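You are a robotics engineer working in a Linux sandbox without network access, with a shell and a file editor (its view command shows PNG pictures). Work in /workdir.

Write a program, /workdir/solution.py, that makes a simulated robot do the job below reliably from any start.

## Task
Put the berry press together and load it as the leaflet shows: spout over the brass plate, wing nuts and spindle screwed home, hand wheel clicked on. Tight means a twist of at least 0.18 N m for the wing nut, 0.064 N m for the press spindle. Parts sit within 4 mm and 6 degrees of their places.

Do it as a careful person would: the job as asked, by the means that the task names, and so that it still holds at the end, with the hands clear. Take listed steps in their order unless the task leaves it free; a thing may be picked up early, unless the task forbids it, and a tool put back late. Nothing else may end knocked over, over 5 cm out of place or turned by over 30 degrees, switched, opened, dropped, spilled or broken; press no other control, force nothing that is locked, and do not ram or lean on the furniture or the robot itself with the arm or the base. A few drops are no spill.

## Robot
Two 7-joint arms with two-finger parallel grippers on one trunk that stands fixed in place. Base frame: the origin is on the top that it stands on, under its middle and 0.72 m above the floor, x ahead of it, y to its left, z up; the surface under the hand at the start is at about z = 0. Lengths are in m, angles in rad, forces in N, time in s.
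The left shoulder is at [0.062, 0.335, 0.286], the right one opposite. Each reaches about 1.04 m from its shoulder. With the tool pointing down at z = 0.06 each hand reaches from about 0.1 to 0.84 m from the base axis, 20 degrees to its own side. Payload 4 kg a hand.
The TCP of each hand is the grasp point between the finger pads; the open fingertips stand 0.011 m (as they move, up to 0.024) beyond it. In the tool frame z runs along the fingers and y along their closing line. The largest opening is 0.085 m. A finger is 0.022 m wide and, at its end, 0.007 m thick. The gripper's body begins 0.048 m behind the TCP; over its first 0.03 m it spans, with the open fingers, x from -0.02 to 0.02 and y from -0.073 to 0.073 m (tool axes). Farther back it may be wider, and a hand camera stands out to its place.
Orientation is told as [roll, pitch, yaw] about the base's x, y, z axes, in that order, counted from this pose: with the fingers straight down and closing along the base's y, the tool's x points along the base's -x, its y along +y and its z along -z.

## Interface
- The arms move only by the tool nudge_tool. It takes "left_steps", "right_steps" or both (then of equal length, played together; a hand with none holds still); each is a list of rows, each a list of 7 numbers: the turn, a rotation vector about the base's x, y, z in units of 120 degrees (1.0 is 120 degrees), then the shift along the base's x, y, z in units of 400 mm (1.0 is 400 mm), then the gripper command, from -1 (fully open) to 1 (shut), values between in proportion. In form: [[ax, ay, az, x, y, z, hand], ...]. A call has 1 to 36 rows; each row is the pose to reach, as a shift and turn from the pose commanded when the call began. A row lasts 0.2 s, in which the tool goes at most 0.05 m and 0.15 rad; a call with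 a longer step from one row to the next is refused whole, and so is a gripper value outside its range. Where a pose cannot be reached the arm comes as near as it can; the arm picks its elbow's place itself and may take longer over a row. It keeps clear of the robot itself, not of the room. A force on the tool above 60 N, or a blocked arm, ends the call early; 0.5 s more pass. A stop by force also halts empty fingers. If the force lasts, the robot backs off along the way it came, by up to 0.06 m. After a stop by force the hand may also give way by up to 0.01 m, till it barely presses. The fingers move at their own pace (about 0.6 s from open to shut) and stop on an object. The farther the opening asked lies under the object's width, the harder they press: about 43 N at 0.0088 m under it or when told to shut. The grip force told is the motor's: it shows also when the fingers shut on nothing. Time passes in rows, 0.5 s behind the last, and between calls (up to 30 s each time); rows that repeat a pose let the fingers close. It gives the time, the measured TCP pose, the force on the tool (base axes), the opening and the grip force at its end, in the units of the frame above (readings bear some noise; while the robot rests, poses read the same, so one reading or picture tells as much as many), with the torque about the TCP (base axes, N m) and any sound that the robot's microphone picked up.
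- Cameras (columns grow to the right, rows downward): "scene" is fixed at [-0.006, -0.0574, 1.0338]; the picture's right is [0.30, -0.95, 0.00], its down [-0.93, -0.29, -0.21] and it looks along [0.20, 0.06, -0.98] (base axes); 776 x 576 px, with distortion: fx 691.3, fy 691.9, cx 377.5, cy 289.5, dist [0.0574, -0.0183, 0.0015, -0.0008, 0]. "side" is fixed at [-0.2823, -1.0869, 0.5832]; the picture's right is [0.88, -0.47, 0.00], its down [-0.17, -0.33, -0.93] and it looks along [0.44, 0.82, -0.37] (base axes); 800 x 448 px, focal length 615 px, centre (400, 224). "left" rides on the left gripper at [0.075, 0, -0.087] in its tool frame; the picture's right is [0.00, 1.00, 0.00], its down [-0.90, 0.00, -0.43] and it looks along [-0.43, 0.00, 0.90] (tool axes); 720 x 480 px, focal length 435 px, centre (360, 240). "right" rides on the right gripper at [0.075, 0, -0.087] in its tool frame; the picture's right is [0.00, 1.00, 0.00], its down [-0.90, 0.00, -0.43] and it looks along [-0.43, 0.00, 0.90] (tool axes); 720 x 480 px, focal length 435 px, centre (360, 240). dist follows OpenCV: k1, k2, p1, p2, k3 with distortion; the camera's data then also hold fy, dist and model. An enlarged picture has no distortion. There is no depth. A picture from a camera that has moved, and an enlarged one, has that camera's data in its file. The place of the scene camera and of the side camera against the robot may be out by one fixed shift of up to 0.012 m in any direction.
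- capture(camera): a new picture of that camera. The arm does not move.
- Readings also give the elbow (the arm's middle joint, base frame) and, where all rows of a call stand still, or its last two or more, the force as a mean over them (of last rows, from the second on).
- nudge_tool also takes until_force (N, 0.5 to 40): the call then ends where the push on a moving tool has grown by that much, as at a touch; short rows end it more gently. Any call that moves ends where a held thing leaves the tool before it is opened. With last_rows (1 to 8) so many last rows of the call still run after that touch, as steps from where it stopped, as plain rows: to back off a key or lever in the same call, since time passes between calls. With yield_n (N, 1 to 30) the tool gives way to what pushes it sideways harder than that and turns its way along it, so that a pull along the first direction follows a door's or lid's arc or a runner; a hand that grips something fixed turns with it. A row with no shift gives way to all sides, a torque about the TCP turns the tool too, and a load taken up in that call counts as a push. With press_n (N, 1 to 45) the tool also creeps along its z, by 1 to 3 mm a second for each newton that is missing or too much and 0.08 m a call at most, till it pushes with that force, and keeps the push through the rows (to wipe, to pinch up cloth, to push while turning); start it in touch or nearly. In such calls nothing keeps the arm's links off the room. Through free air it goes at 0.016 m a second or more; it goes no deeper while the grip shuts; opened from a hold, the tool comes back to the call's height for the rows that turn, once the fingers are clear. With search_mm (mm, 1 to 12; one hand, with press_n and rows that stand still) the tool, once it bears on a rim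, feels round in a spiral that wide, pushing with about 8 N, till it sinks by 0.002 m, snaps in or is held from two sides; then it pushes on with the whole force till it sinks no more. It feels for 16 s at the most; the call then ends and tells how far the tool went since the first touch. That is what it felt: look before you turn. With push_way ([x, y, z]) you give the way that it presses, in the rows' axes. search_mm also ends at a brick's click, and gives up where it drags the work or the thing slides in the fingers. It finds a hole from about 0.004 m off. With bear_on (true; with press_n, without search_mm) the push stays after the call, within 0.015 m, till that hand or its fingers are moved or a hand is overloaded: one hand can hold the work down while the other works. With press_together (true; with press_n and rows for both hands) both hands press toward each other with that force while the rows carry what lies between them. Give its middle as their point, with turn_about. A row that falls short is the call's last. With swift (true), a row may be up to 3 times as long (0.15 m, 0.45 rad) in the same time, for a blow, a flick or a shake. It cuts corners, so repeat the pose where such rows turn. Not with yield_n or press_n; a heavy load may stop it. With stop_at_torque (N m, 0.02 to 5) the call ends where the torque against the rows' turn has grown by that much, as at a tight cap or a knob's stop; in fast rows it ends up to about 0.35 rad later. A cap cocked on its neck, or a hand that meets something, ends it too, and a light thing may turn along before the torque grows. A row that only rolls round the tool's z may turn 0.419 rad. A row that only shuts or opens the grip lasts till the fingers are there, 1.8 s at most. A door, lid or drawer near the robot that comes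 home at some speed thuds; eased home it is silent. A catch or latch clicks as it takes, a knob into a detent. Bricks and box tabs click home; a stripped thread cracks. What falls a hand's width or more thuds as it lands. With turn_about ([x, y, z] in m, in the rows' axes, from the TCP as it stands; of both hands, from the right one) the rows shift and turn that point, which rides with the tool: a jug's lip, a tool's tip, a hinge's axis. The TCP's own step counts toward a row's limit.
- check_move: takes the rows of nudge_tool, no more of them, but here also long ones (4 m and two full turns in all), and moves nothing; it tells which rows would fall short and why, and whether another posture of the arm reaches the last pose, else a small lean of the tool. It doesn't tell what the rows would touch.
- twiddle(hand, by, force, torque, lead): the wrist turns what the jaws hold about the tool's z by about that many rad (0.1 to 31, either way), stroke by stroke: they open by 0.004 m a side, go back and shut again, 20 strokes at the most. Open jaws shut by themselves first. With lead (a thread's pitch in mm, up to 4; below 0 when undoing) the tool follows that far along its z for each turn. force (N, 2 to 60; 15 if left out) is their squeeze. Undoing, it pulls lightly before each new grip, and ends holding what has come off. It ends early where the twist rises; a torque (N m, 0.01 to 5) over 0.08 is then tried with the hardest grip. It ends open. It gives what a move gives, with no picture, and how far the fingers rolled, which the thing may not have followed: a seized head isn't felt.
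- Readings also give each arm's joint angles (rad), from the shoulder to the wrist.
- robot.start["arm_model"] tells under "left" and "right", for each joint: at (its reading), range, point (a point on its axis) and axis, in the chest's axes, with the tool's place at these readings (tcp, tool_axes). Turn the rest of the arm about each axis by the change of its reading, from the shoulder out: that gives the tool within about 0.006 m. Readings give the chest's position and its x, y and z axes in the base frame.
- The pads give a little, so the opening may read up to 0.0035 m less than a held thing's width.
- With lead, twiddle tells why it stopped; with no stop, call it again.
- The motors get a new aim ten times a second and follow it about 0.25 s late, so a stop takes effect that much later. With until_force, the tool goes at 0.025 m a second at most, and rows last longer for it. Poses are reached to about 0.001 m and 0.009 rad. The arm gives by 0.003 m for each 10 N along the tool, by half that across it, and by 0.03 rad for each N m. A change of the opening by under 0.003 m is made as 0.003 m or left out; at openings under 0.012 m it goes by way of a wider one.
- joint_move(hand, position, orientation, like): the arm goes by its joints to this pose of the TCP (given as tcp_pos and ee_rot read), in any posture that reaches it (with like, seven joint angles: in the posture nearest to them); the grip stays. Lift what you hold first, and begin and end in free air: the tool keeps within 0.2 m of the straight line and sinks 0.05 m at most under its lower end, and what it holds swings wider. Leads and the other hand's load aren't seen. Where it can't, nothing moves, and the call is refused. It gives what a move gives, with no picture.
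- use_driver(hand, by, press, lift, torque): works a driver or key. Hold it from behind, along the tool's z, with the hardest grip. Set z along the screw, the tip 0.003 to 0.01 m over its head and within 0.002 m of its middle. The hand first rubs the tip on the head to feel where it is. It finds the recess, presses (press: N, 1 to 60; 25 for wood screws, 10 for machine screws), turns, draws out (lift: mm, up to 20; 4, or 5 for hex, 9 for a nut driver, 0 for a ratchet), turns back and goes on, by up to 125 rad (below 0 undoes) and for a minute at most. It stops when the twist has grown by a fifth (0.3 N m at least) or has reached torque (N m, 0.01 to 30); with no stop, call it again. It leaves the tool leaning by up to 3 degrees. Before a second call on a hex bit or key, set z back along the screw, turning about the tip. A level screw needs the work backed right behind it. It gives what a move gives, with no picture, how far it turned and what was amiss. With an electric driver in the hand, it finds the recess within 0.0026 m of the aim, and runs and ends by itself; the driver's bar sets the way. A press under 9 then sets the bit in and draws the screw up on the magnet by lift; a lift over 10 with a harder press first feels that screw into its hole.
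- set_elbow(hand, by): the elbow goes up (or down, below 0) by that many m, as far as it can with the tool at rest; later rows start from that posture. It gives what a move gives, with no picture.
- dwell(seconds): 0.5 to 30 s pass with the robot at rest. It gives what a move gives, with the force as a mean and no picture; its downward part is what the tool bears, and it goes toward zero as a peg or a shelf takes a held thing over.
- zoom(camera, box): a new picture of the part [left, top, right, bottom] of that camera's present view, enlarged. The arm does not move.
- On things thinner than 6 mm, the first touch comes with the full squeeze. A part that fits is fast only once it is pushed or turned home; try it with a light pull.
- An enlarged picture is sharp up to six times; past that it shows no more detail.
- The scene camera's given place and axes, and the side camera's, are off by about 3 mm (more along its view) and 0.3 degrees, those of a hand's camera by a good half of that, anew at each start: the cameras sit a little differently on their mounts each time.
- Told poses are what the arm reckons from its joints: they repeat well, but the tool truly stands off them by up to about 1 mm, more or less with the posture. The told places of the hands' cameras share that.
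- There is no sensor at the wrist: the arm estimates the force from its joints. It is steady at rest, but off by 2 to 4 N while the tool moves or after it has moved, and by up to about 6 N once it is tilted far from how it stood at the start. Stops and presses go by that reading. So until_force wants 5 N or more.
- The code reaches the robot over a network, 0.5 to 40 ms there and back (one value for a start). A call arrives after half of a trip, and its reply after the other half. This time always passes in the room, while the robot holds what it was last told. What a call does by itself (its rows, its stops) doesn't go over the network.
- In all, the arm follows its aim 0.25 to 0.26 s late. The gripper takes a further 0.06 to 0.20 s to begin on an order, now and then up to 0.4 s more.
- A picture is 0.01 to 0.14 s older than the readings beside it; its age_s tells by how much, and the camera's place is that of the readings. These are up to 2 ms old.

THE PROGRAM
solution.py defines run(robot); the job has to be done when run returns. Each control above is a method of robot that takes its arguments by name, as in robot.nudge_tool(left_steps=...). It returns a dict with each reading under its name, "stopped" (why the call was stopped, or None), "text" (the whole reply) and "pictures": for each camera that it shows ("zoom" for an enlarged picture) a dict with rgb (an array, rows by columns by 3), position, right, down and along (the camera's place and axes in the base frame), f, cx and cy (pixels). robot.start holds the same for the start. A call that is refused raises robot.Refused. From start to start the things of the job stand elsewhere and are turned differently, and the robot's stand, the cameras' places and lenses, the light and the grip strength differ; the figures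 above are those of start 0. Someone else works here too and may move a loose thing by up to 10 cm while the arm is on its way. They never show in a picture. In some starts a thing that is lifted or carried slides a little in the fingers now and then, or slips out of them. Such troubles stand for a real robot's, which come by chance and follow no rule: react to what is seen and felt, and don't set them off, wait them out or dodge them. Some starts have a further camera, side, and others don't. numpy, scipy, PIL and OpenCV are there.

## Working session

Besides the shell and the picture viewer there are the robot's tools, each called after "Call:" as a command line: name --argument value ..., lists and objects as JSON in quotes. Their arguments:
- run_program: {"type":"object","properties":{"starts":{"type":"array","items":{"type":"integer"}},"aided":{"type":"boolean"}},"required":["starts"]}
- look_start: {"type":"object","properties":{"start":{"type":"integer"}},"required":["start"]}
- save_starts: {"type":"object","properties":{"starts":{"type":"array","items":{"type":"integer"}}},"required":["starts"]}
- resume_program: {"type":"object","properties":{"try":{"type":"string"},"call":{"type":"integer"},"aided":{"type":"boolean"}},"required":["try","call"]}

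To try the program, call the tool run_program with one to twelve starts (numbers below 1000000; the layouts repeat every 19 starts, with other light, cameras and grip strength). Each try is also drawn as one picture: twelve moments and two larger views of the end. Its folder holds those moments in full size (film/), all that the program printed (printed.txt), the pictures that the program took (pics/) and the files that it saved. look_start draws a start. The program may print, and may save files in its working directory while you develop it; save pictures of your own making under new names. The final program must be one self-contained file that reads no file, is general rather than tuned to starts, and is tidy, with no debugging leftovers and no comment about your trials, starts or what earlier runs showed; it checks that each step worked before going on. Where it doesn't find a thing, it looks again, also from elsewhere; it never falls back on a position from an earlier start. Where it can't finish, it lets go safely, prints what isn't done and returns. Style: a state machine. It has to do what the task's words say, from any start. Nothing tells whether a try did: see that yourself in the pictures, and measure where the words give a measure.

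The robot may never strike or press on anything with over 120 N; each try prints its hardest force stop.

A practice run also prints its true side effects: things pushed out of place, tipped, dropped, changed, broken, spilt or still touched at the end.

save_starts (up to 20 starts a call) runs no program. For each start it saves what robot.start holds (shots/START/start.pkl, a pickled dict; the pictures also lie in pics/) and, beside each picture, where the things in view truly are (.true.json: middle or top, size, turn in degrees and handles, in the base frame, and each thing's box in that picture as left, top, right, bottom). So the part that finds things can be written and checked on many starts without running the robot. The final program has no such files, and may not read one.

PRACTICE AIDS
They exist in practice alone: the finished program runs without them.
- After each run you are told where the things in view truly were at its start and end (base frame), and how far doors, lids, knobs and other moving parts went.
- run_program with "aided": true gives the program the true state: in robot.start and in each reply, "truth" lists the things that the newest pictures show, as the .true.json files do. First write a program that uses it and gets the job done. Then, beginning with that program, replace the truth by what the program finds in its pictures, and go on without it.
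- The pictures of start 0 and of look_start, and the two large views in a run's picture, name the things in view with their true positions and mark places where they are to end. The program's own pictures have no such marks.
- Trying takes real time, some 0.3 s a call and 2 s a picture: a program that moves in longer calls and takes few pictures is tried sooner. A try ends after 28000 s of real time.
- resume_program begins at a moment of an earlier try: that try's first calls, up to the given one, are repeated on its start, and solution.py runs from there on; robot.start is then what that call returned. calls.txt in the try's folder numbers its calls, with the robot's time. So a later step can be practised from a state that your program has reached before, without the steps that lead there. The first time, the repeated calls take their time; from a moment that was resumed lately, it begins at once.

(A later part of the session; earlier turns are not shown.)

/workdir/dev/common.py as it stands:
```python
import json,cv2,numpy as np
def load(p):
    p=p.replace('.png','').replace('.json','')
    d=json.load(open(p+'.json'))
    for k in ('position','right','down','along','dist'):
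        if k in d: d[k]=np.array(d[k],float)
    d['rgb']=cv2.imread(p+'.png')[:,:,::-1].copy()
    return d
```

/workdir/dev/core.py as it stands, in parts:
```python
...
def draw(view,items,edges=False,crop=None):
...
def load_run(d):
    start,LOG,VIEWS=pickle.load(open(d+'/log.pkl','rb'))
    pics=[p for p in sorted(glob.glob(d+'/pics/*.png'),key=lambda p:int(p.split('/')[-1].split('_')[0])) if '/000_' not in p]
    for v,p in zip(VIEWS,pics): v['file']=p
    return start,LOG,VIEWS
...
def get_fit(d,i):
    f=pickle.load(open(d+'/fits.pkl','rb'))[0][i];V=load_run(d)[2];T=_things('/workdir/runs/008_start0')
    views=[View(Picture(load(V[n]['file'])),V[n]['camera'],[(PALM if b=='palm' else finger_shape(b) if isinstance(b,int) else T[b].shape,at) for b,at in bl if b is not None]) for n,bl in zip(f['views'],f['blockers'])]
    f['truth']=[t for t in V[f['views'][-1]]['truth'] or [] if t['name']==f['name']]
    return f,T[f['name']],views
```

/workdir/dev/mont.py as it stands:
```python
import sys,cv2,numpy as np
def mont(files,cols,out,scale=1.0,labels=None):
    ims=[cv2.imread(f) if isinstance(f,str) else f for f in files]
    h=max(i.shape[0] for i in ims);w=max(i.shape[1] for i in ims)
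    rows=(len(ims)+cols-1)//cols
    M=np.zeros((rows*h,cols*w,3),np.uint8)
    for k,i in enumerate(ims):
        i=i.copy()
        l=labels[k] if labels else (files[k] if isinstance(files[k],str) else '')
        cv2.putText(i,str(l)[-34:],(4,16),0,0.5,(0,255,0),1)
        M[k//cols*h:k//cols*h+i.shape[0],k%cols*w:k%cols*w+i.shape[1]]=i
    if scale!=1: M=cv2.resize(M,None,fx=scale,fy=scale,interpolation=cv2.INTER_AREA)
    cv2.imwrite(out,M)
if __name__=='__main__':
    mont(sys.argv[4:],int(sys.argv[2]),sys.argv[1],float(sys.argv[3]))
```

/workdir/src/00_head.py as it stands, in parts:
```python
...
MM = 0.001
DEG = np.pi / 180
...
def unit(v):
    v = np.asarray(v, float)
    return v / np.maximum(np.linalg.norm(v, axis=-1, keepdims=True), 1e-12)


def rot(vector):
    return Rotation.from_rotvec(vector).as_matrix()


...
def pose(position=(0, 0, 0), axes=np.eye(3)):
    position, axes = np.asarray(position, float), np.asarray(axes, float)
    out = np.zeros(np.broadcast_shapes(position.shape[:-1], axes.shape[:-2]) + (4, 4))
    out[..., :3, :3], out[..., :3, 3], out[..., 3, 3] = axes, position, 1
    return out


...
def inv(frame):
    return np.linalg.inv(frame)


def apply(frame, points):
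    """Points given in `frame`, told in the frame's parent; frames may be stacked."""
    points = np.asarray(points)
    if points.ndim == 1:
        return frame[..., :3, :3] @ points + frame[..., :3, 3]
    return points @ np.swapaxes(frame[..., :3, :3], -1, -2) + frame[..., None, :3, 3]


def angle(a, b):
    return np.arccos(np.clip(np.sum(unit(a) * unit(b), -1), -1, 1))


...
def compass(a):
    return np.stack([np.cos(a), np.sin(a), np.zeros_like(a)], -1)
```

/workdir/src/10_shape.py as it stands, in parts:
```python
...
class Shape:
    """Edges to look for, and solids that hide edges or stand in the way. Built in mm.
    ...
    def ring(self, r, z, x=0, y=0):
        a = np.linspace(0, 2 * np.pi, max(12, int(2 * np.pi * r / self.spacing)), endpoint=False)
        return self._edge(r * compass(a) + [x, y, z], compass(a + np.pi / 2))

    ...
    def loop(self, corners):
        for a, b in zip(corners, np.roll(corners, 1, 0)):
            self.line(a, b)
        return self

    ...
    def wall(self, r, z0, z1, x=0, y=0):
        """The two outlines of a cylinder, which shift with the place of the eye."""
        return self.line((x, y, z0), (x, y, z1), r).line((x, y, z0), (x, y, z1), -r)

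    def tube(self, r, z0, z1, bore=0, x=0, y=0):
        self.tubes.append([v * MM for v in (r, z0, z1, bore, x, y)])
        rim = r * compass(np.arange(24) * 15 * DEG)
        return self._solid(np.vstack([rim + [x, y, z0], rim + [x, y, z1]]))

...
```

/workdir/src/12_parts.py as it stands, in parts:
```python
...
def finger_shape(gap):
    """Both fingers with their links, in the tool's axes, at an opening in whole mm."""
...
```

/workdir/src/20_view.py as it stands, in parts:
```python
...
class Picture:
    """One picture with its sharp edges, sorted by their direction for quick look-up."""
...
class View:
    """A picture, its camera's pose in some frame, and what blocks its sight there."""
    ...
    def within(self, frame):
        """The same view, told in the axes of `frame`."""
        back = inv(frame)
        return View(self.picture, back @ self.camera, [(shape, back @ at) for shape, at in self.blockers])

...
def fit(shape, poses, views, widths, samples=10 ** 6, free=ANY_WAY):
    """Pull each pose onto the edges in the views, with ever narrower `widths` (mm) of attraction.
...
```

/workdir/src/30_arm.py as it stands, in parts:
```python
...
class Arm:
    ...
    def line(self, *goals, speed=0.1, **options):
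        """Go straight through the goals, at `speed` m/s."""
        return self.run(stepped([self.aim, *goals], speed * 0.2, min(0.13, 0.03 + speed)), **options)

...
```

View /workdir/view/a.png

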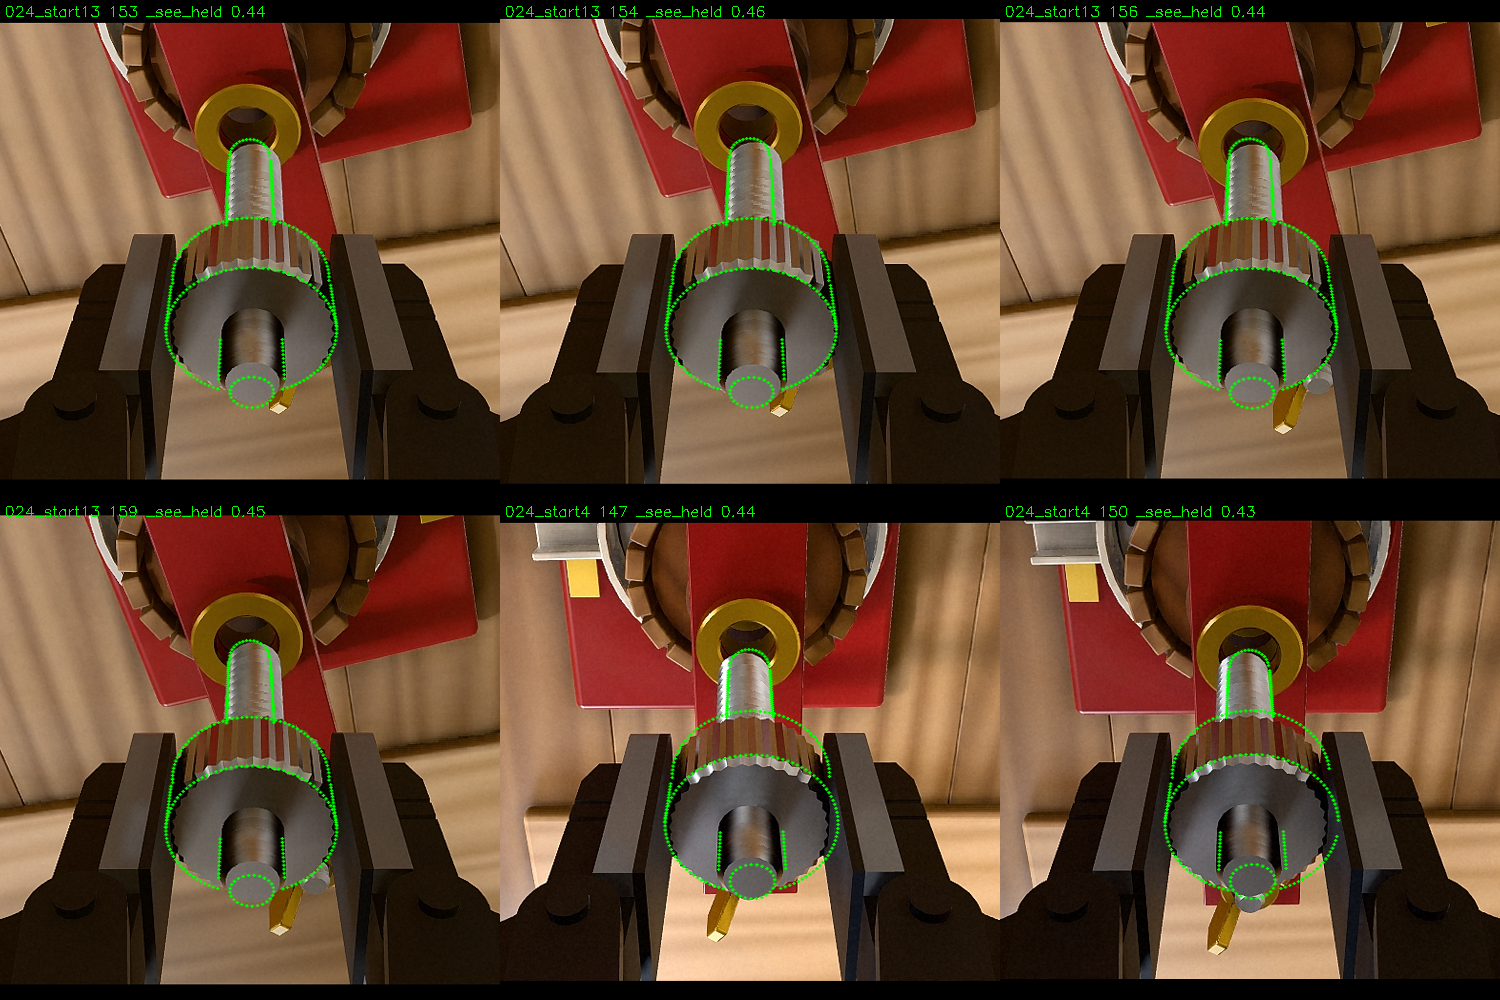

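```bash
cd /workdir/dev; cat > t22.py <<'E'
from core import *
ims=[]
for d,i in (('024_start4',147),('024_start13',153),('024_start13',147)):
    f,th,views=get_fit('/workdir/runs/'+d,i);print(f['truth'])
    for v in views:
        ims.append(draw(v,[(Shape(1).tube(13,0,68).line((0,0,0),(0,0,1)),f['T'])],edges=False,crop=900))
mont(ims,2,'/workdir/view/a.png')
E
python t22.py
```

```text
[{'name': 'press spindle', 'centre': [0.323, 0.017, 0.171], 'size': [0.028, 0.028, 0.069], 'yaw': 70.0, 'tilt': 1, 'foot_top_z': [0.136, 0.206]}]
[{'name': 'press spindle', 'centre': [0.397, -0.089, 0.173], 'size': [0.028, 0.028, 0.069], 'yaw': 144.0, 'tilt': 4, 'foot_top_z': [0.137, 0.209]}]
[{'name': 'press spindle', 'centre': [0.439, -0.3, 0.069], 'size': [0.028, 0.028, 0.069], 'yaw': -47.0, 'tilt': 37, 'foot_top_z': [0.03, 0.109]}]
```

View /workdir/view/a.png

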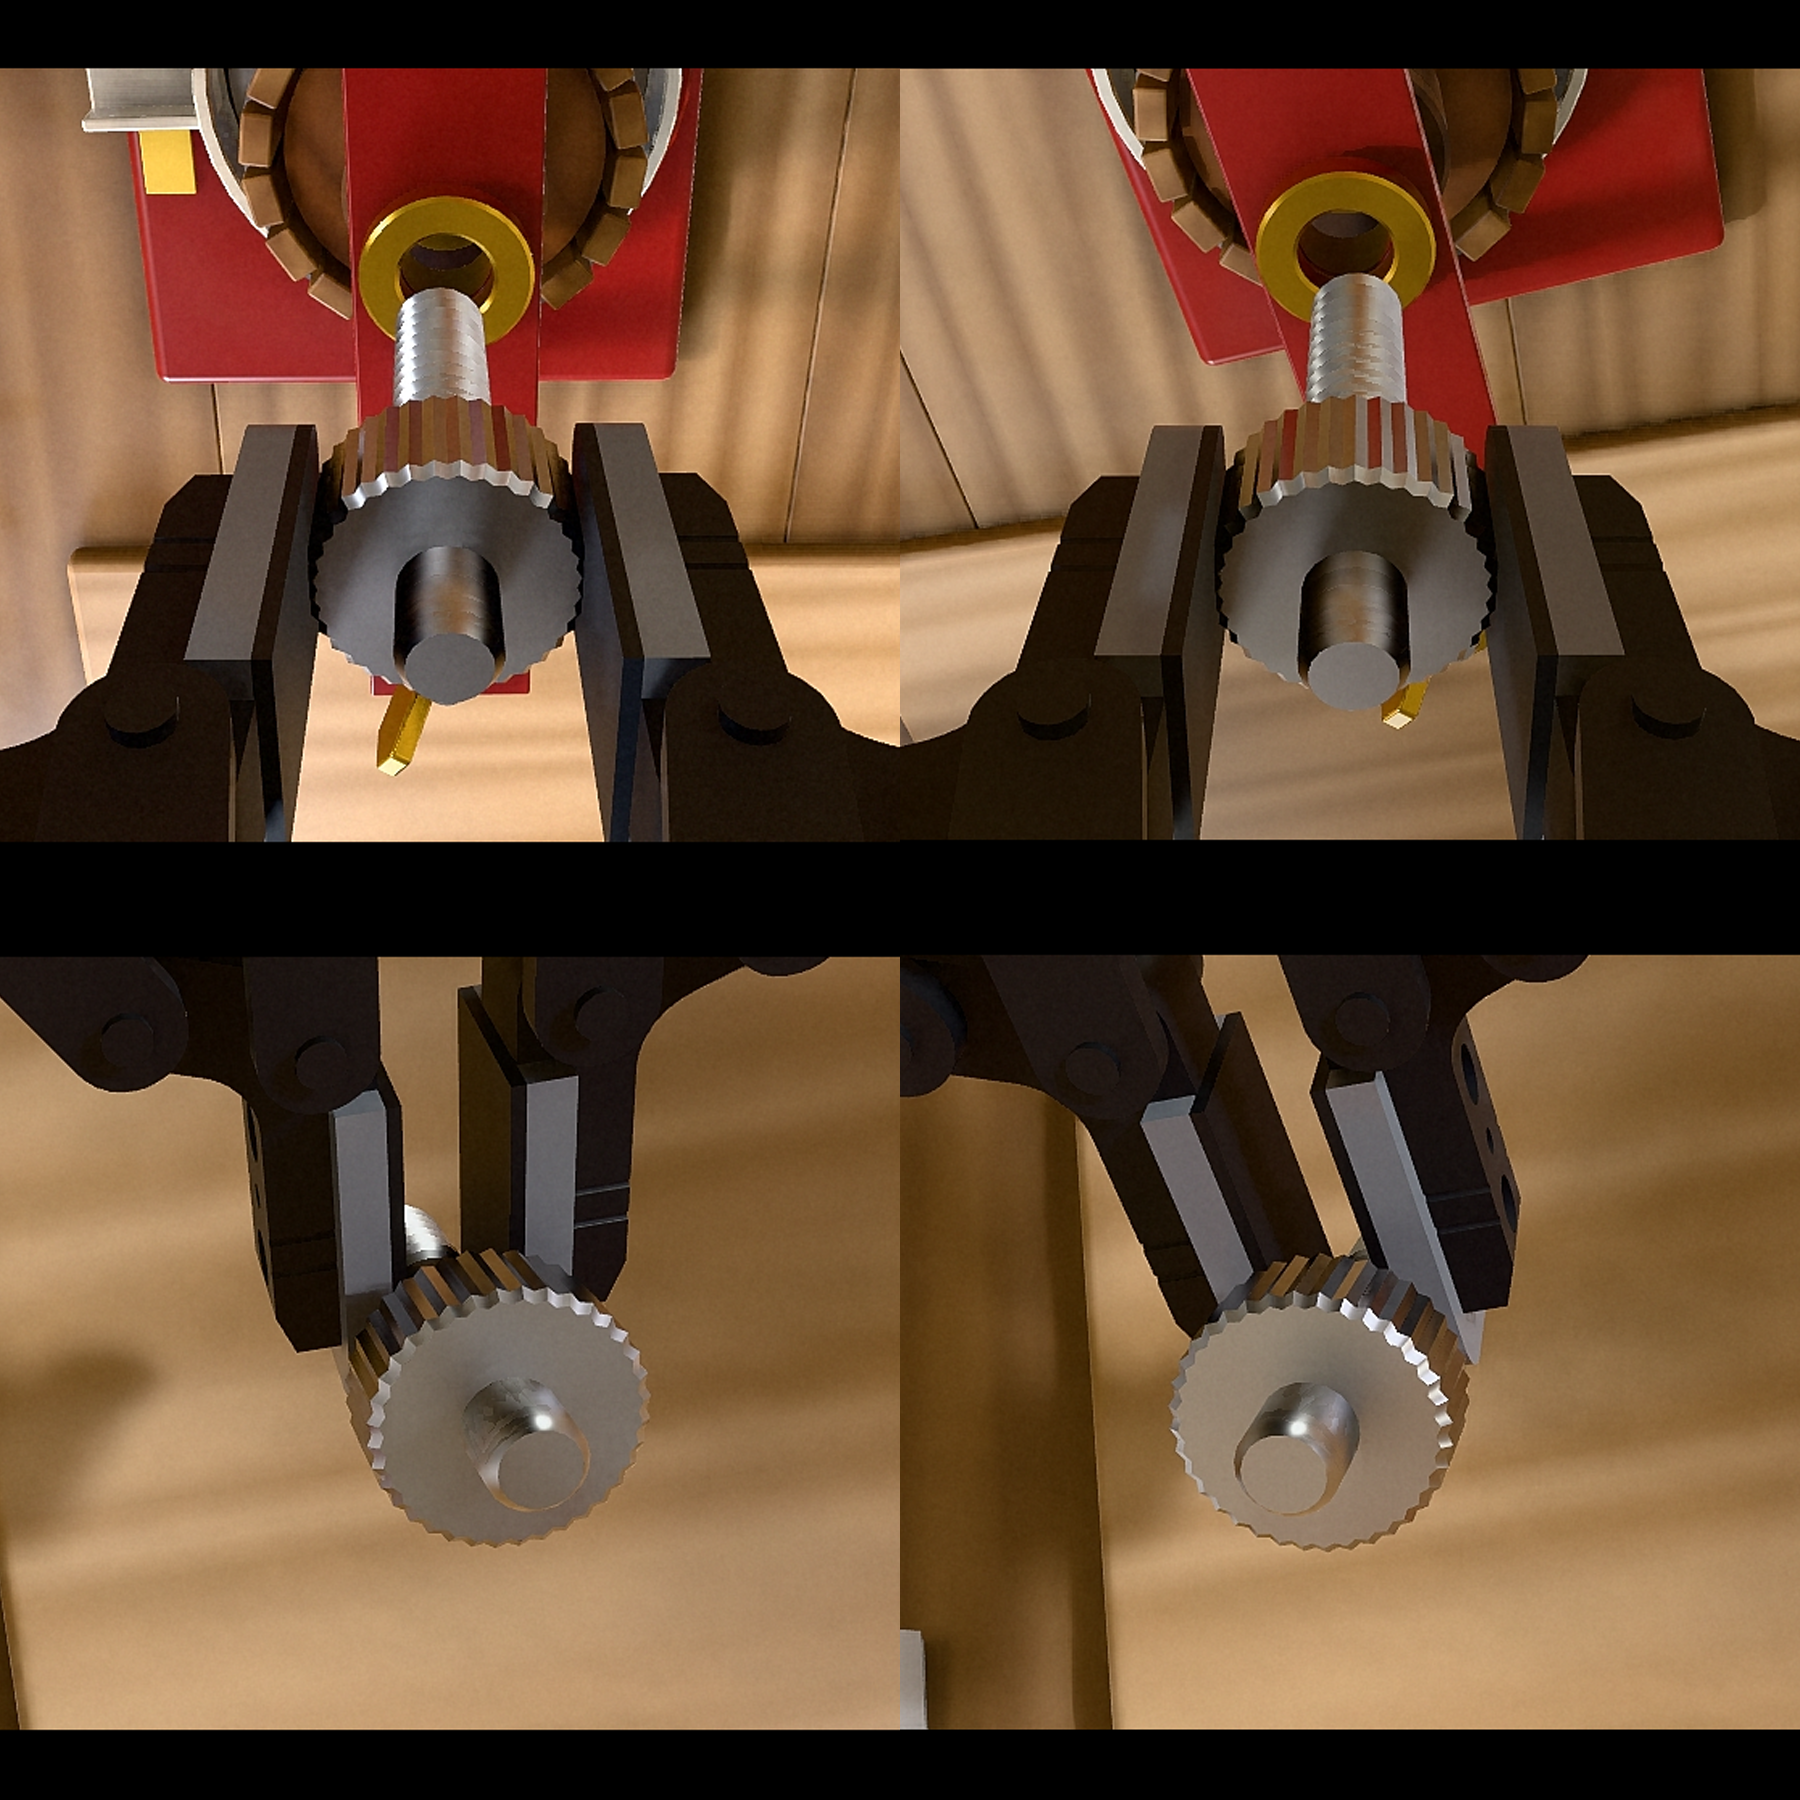

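```bash
cd /workdir/dev; cat > t23.py <<'E'
from core import *
cases=[]
for d in sorted(glob.glob('/workdir/runs/02[34]_*')):
    F,S=pickle.load(open(d+'/fits.pkl','rb'));V=load_run(d)[2];seen=set();n=0
    for i,f in enumerate(F):
        v=V[f['views'][0]]
        if f['name']=='press spindle' and f['who']=='_see_held' and v['gap']>20 and f['views'][0] not in seen and v['tag'].startswith(('carry','lower')):
            seen.add(f['views'][0]);n+=1
            if n>4: continue
            g,th,views=get_fit(d,i)
            if g['truth']: cases.append((d[-11:],i,views[0].within(v['tool']),v['tool'],inv(v['tool'])@g['T'],g['truth'][0]))
for c in cases: c[2].blockers=[]
pickle.dump([(a,b,(v.picture.rgb,v.picture.f,v.picture.cx+.5,v.picture.cy+.5,v.camera),*r) for a,b,v,*r in cases],open('/tmp/spin.pkl','wb'));print(len(cases))
E
python t23.py
cat > t24.py <<'E'
from core import *
cases=pickle.load(open('/tmp/spin.pkl','rb'))
def sharp(rt=13.2,rv=12.4,zt=57,rb=4.6,zb=0.3,rw=5.85):
    s = Shape(0.6).tube(5.8, 1.5, 44).tube(13.6, 43.8, 56.2).tube(12.6,56,57).tube(5, 55, 68).tube(4, 67, 69).tube(4.4,0,2)
    s.wall(rw, 3, 38).wall(5, 57.5, 67.5).ring(rb, zb).ring(4,69).ring(5,57)
    a=np.arange(72)*5*DEG
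    for r0,r1,z in ((rt,rv,zt),(14,13.2,56.2),(14,13.2,43.8)):
        s.loop(compass(a)*np.where(np.arange(72)%2,r1,r0)[:,None]+[0,0,z])
    return s
sh=sharp();ims=[];lab=[]
for d,i,(rgb,f,cx,cy,cam),tool,T,tr in cases[::int(sys.argv[1])]:
    v=View(Picture(dict(rgb=rgb,f=f,cx=cx,cy=cy)),cam,[(finger_shape(28),pose())])
    K=pose(0.05*Z);sight=unit(apply(T,0.05*Z)-cam[:3,3])
    starts=np.array([pose(sight*dd*MM+dx*MM*X)@T@K@pose(axes=T[:3,:3].T@rot(t*DEG*Y)@T[:3,:3]@rot(y*DEG*Z))@inv(K) for dd in (-3,0,3,6) for dx in (-1,0,1) for t in (-5,0,5) for y in (0,2.5,5,7.5)])
    P,s=fit(sh,starts,[v],(1.5,1,1,0.6,0.6,0.4,0.3,0.3),400)
    P,s=fit(sh,P[:6],[v],(0.3,0.2,0.2,0.2,0.2,0.2))
    W=tool@P[0];c=apply(W,0.0345*Z)
    print(d,i,f"s {s[0]:.2f} old",((apply(tool@T,0.0345*Z)-tr['centre'])/MM).round(1),'new',((c-tr['centre'])/MM).round(1),f"tilt {angle(W[:3,2],Z)/DEG:.1f} true {tr.get('tilt',0)}",'knob in tool',(apply(P[0],0.05*Z)/MM).round(1),'axis',P[0][:3,2].round(3))
    ims.append(draw(v,[(sh,P[0])],crop=900,edges=True))
mont(ims[:4],2,'/workdir/view/a.png')
E
python t24.py 4
```

```text
36
023_start11 117 s 0.42 old [-1.5  0.5 -0.2] new [0.3 1.1 0.5] tilt 1.2 true 1 knob in tool [ 0.1  0.  15.2] axis [-0.009  0.02  -1.   ]
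023_start12 122 s 0.49 old [-1.2 -0.   0.7] new [-0.   0.3  1.1] tilt 1.7 true 2 knob in tool [ 0.4 -0.  15.6] axis [-0.019 -0.019 -1.   ]
023_start18 128 s 0.44 old [-0.9  2.   2.4] new [0.4 0.7 0.5] tilt 1.2 true 2 knob in tool [-0.1  0.1 15.2] axis [ 0.002  0.004 -1.   ]
024_start13 153 s 0.48 old [-0.8  1.9  1.9] new [-0.3  1.4  1.6] tilt 2.7 true 4 knob in tool [ 0.6 -0.1 15.5] axis [-0.059 -0.015 -0.998]
024_start14 156 s 0.45 old [ 0.2 -0.2 -0.4] new [-0.4  0.2  0.8] tilt 3.0 true 3 knob in tool [ 0.3  0.  15.7] axis [-0.004  0.021 -1.   ]
024_start16 136 s 0.45 old [0.6 0.5 1.5] new [-0.   1.3  2.1] tilt 2.2 true 2 knob in tool [ 0.5  0.  16. ] axis [-0.026  0.024 -0.999]
/024_start2 109 s 0.42 old [-0.3  0.3  0.5] new [0.6 1.  1.3] tilt 1.2 true 2 knob in tool [-0.1  0.  16.4] axis [-0.013 -0.005 -1.   ]
/024_start4 145 s 0.47 old [0.1 1.3 0.9] new [-0.5  1.4  1.3] tilt 2.3 true 3 knob in tool [-0.1  0.  16.3] axis [-0.012  0.014 -1.   ]
/024_start5 139 s 0.48 old [ 1.8 -1.4 -1.9] new [ 0.5 -0.2 -0.2] tilt 4.5 true 4 knob in tool [-0.8  0.  16.3] axis [ 0.017 -0.007 -1.   ]
```

View /workdir/view/a.png

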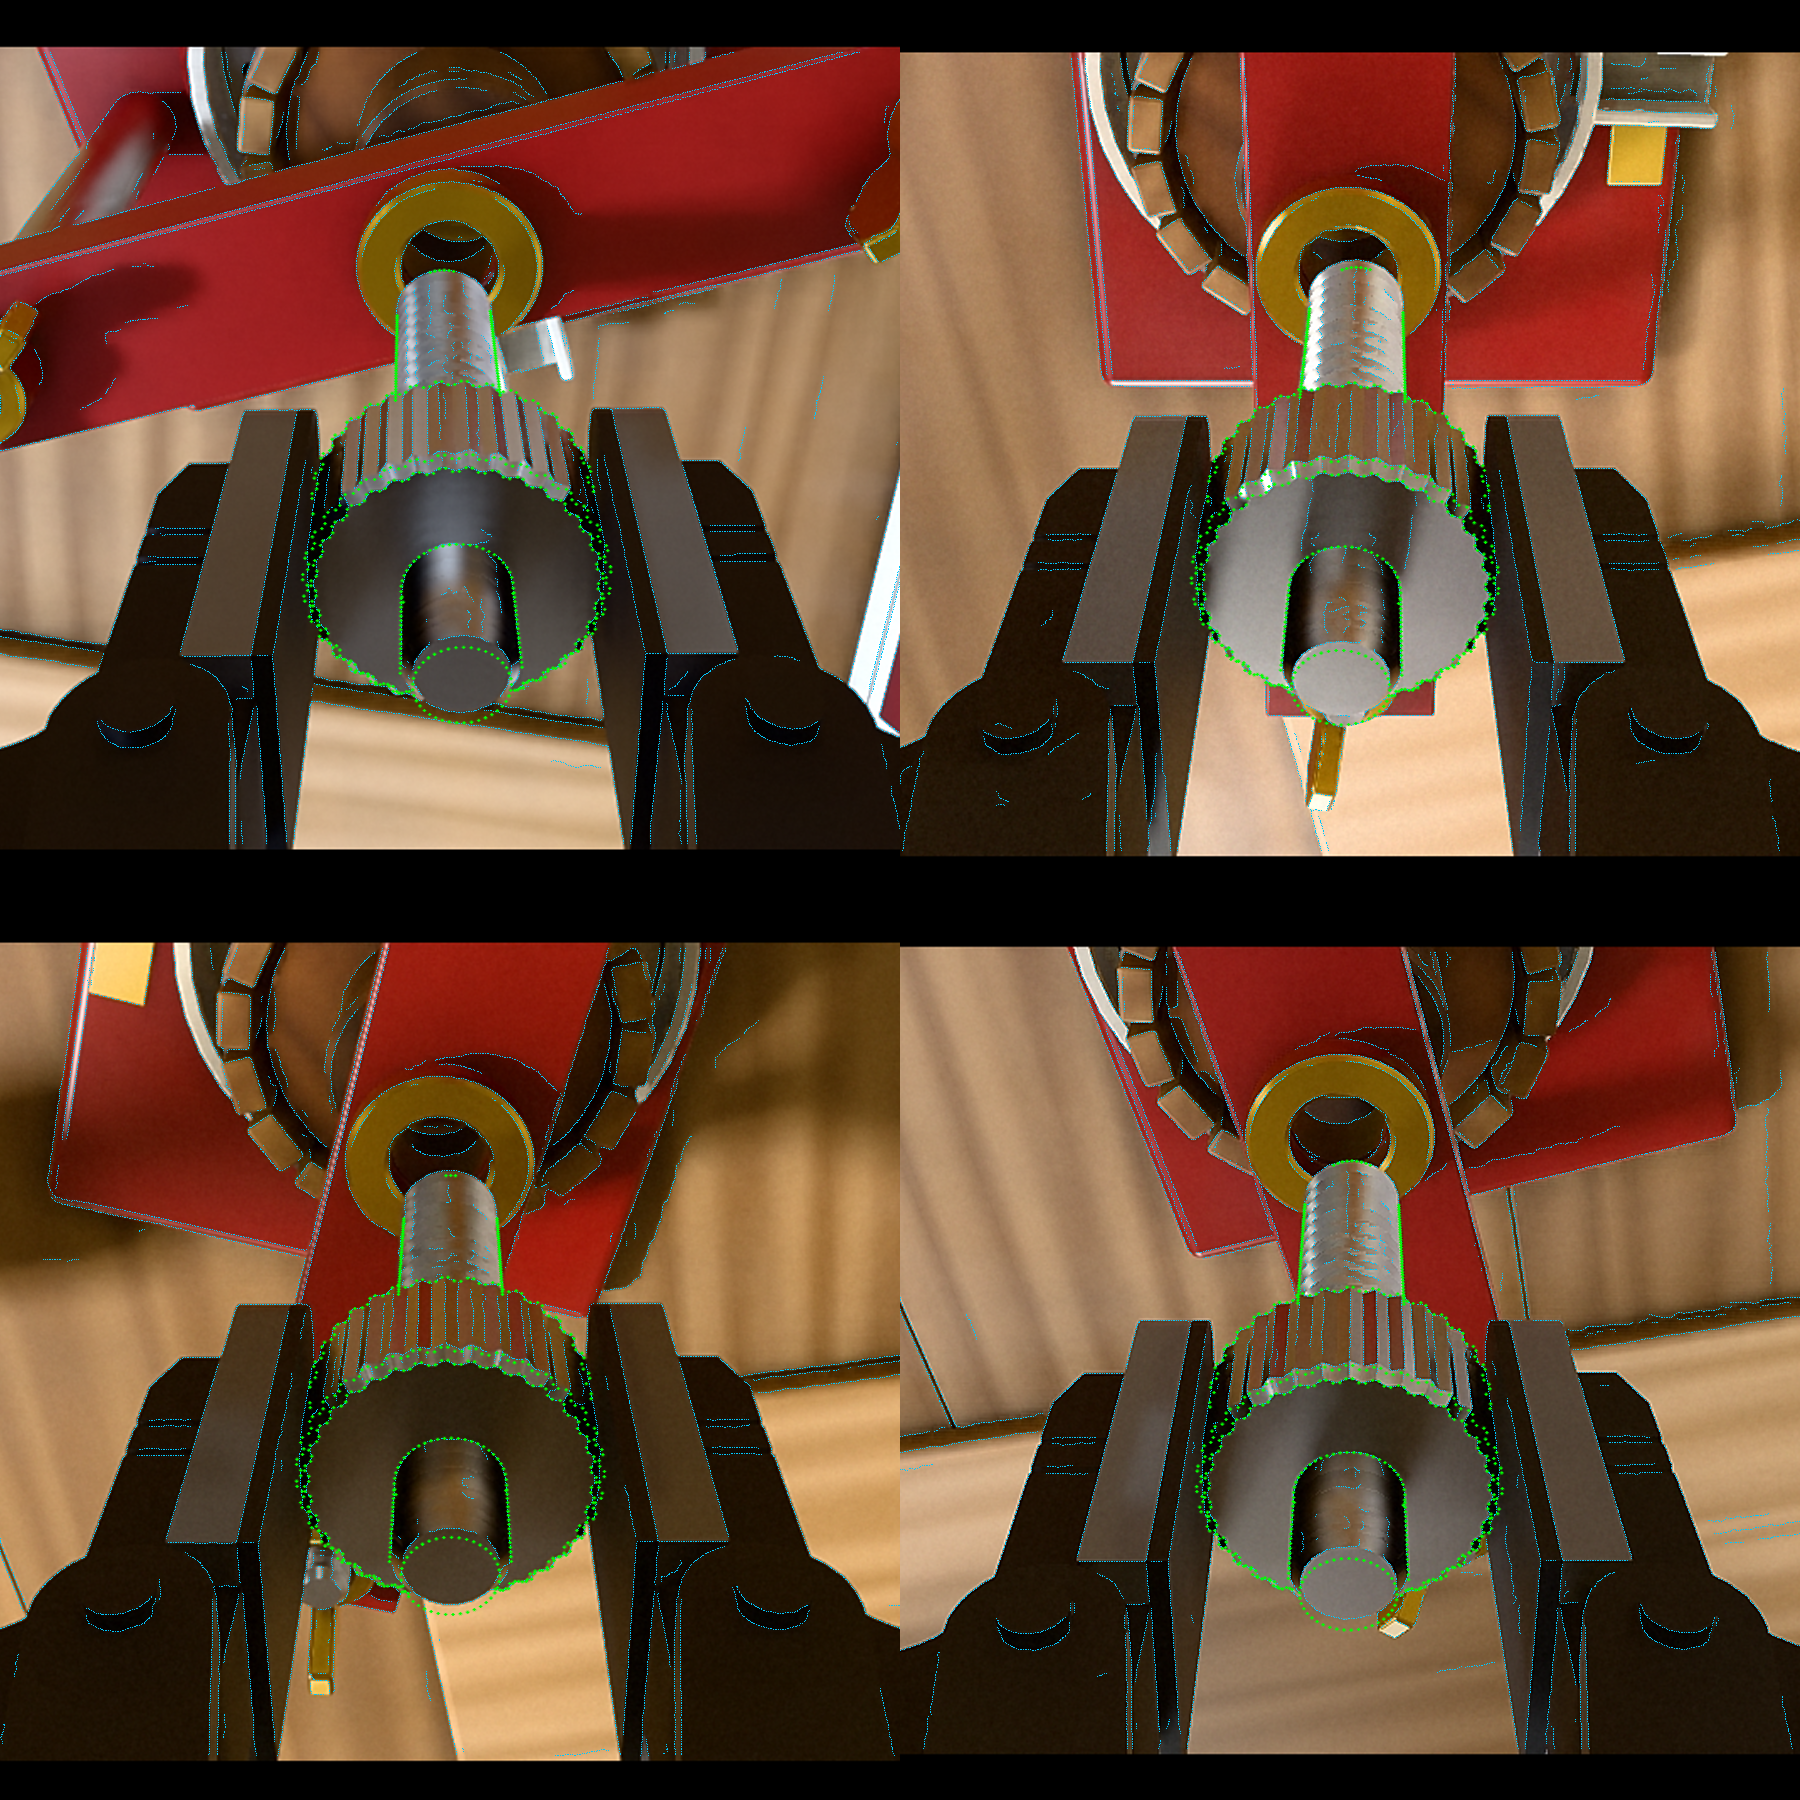

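```bash
cd /workdir/dev; cat > t25.py <<'E'
from core import *
cases=pickle.load(open('/tmp/spin.pkl','rb'))
P0=dict(rt=13.2,dt=0.8,zt=58,zc=57.2,dc=0.8,zl=44.8,rb=5.2,zb=0.8,rw=5.85,rp=5,rq=4,zp=58)
def sharp(rt,dt,zt,zc,dc,zl,rb,zb,rw,rp,rq,zp):
    s = Shape(0.6).tube(5.2, 1, 45).tube(13.4, 44.8, 57.2).tube(12.6,57,58).tube(5, 57, 68).tube(4, 67, 69)
    s.wall(rw, 3, 38).wall(rp, 58.5, 67.5).ring(rq,69).ring(rp,zp)
    a=np.arange(72)*5*DEG
    for r0,r1,z in ((rt,rt-dt,zt),(14,14-dc,zc),(14,14-dc,zl)):
        s.loop(compass(a)*np.where(np.arange(72)%2,r1,r0)[:,None]+[0,0,z])
    s.spacing=0.25
    return s.ring(rb, zb)
V=[View(Picture(dict(rgb=rgb,f=f,cx=cx,cy=cy)),cam,[(finger_shape(28),pose())]) for d,i,(rgb,f,cx,cy,cam),tool,T,tr in cases]
def first(sh,v,T):
    K=pose(0.05*Z);sight=unit(apply(T,0.05*Z)-v.eye)
    starts=np.array([pose(sight*dd*MM+dx*MM*X)@T@K@pose(axes=T[:3,:3].T@rot(t*DEG*Y)@T[:3,:3]@rot(y*DEG*Z))@inv(K) for dd in (-3,0,3,6) for dx in (-1,0,1) for t in (-5,0,5) for y in (0,2.5,5,7.5)])
    P,s=fit(sh,starts,[v],(1.5,1,1,0.6,0.6,0.4,0.3,0.3),400)
    return fit(sh,P[:6],[v],(0.3,0.2,0.2,0.2,0.2,0.2))[0][0]
P=dict(P0);sh=sharp(**P);Ts=[first(sh,v,c[4]) for v,c in zip(V,cases)]
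def score(P,upd=False):
    sh=sharp(**P);r=[fit(sh,T[None],[v],(0.3,0.2,0.2)) for v,T in zip(V,Ts)]
    if upd: Ts[:]=[a[0] for a,b in r]
    return np.mean([b[0] for a,b in r])
for step in (0.4,0.2,0.2,0.1):
    best=score(P,True)
    for k in P:
        for d in (step,-step):
            Q=dict(P);Q[k]=round(Q[k]+d,2);s=score(Q)
            if s>best: best,P=s,Q;score(P,True);break
    print(round(best,3),P,flush=True)
sh=sharp(**P);ims=[]
for v,(d,i,_,tool,T,tr) in zip(V,cases):
    p=first(sh,v,T);W=tool@p;c=apply(W,0.0345*Z)
    print(d,i,"old",((apply(tool@T,0.0345*Z)-tr['centre'])/MM).round(1),'new',((c-tr['centre'])/MM).round(1),f"tilt {angle(W[:3,2],Z)/DEG:.1f} true {tr.get('tilt',0)}",'knob',(apply(p,0.05*Z)/MM).round(1))
    ims.append(draw(v,[(sh,p)],crop=700,edges=True))
mont(ims[::18],2,'/workdir/view/a.png')
E
time python t25.py
```

```text
0.563 {'rt': 13.2, 'dt': 0.4, 'zt': 58, 'zc': 57.6, 'dc': 0.4, 'zl': 44.8, 'rb': 4.8, 'zb': 1.2, 'rw': 5.85, 'rp': 5, 'rq': 4, 'zp': 58}
0.603 {'rt': 13.2, 'dt': 0.4, 'zt': 58, 'zc': 57.4, 'dc': 0.4, 'zl': 45.0, 'rb': 4.6, 'zb': 1.0, 'rw': 6.05, 'rp': 5, 'rq': 4, 'zp': 58}
0.604 {'rt': 13.2, 'dt': 0.4, 'zt': 58, 'zc': 57.4, 'dc': 0.4, 'zl': 45.0, 'rb': 4.6, 'zb': 1.0, 'rw': 6.05, 'rp': 5, 'rq': 4, 'zp': 58}
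0.64 {'rt': 13.1, 'dt': 0.4, 'zt': 58.1, 'zc': 57.3, 'dc': 0.4, 'zl': 45.1, 'rb': 4.5, 'zb': 1.1, 'rw': 5.95, 'rp': 5, 'rq': 4.1, 'zp': 58.1}
023_start11 117 old [-1.5  0.5 -0.2] new [ 0.3  0.3 -1.5] tilt 1.1 true 1 knob [-0.6  0.  17.2]
023_start11 119 old [-0.6  1.7  2.7] new [ 1.1 -0.1 -1. ] tilt 1.8 true 2 knob [-0.6  0.  17.3]
023_start11 121 old [-1.7  0.9  1.3] new [ 0.1  0.1 -0.8] tilt 1.8 true 2 knob [-0.6  0.  17.2]
023_start11 123 old [-1.5  0.  -1. ] new [ 0.3  0.3 -1.2] tilt 1.7 true 2 knob [-0.6  0.  17.3]
023_start12 122 old [-1.2 -0.   0.7] new [-0.1 -0.1 -0.8] tilt 2.0 true 2 knob [-0.1 -0.  17.5]
023_start15 112 old [ 0.4 -0.3 -1.6] new [ 0.1  0.4 -1.4] tilt 2.5 true 3 knob [-0.1  0.  17.6]
023_start18 124 old [-1.1  0.2  0.1] new [ 0.4  0.3 -0.7] tilt 0.2 true 1 knob [-0.7  0.  17.1]
023_start18 126 old [-0.8  0.9  0.8] new [ 0.5  0.1 -0.9] tilt 1.8 true 2 knob [-0.7  0.  17.1]
023_start18 128 old [-0.9  2.   2.4] new [ 0.3  0.  -1.4] tilt 1.1 true 2 knob [-0.7  0.  17.2]
023_start18 131 old [1.3 1.7 1.9] new [ 0.6 -0.2 -1. ] tilt 1.0 true 2 knob [-0.7  0.  17.1]
/024_start0 123 old [ 0.3 -1.5 -0.8] new [-0.2 -0.3 -0.2] tilt 2.9 true 3 knob [ 0.1  0.  15.7]
/024_start1 112 old [ 1.2 -0.7 -0.5] new [ 0.4 -0.4 -1.1] tilt 2.7 true 3 knob [-0.1  0.  17.6]
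024_start13 153 old [-0.8  1.9  1.9] new [-0.5  0.3 -0.5] tilt 3.1 true 4 knob [-0.2 -0.  17.7]
024_start13 156 old [-0.3  2.   2.6] new [-0.2  0.2 -0.1] tilt 3.2 true 4 knob [-0.2 -0.  17.7]
024_start13 158 old [-0.4  2.9  4.9] new [-0.3 -0.4 -0.2] tilt 2.8 true 3 knob [-0.2 -0.  17.7]
024_start13 160 old [-0.3  3.2  3.6] new [-0.4  0.3 -1.2] tilt 2.1 true 2 knob [-0.2 -0.  17.7]
024_start14 156 old [ 0.2 -0.2 -0.4] new [-0.5 -0.4 -1.1] tilt 2.9 true 3 knob [-0.2  0.  17.5]
024_start14 158 old [0.3 2.8 2.9] new [-0.7 -0.1 -1.6] tilt 0.9 true 1 knob [-0.2  0.  17.5]
024_start14 160 old [0.6 3.3 5.1] new [-0.6 -0.6 -0.9] tilt 1.0 true 1 knob [-0.3  0.  17.6]
024_start14 162 old [0.9 4.4 6. ] new [-0.4 -0.2 -1.3] tilt 1.0 true 1 knob [-0.2  0.  17.5]
024_start16 136 old [0.6 0.5 1.5] new [-0.2  0.4 -0.1] tilt 2.0 true 2 knob [-0.3  0.  18.2]
024_start16 138 old [1.1 1.3 2.7] new [ 0.2 -0.3 -0.2] tilt 1.2 true 1 knob [-0.3  0.1 18.2]
024_start16 141 old [-1.6  1.2  4. ] new [-0.3 -0.1 -0. ] tilt 3.6 true 3 knob [-0.1  0.  18.5]
024_start16 143 old [-1.7  0.1  4.5] new [-0.1 -0.2 -0.1] tilt 3.6 true 3 knob [-0.  -0.  18.4]
/024_start2 109 old [-0.3  0.3  0.5] new [ 0.7 -0.  -0.9] tilt 1.4 true 2 knob [-0.9  0.  18.6]
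/024_start2 112 old [-0.3  1.2  1.5] new [0.7 1.  0.3] tilt 2.2 true 3 knob [-0.9  0.  18.6]
/024_start2 114 old [-1.2  1.8  3.2] new [-0.1  0.2  0.1] tilt 2.8 true 3 knob [-0.9  0.  18.5]
/024_start3 126 old [ 0.9 -0.2 -0.6] new [ 0.4  0.2 -0.7] tilt 2.6 true 3 knob [-0.8  0.1 17.3]
/024_start4 145 old [0.1 1.3 0.9] new [-0.5  0.4 -0.8] tilt 2.6 true 3 knob [-1.   0.  18.4]
/024_start4 147 old [0.8 3.4 4.2] new [ 0.1 -0.2 -1. ] tilt 0.8 true 1 knob [-1.   0.  18.4]
/024_start4 150 old [0.5 4.1 5.9] new [-0.5  0.  -0.3] tilt 0.9 true 1 knob [-1.   0.  18.3]
/024_start4 152 old [1.2 5.  7.2] new [ 0.2  0.6 -0.1] tilt 1.2 true 1 knob [-1.   0.  18.4]
/024_start5 139 old [ 1.8 -1.4 -1.9] new [ 0.5 -0.3 -1.7] tilt 3.4 true 4 knob [-1.1  0.  17.9]
/024_start5 141 old [ 1.4 -1.5 -2. ] new [ 0.2 -0.4 -1.6] tilt 3.5 true 4 knob [-1.2  0.  17.9]
/024_start5 143 old [ 1.5 -1.  -2.3] new [ 0.  -0.3 -1.5] tilt 1.9 true 2 knob [-1.2  0.  17.9]
/024_start7 132 old [-1.6  0.8 -0.1] new [-0.4  0.8 -1. ] tilt 0.5 true 1 knob [-0.6  0.  17.7]
real	0m35.110s
user	0m50.129s
sys	0m0.974s
```

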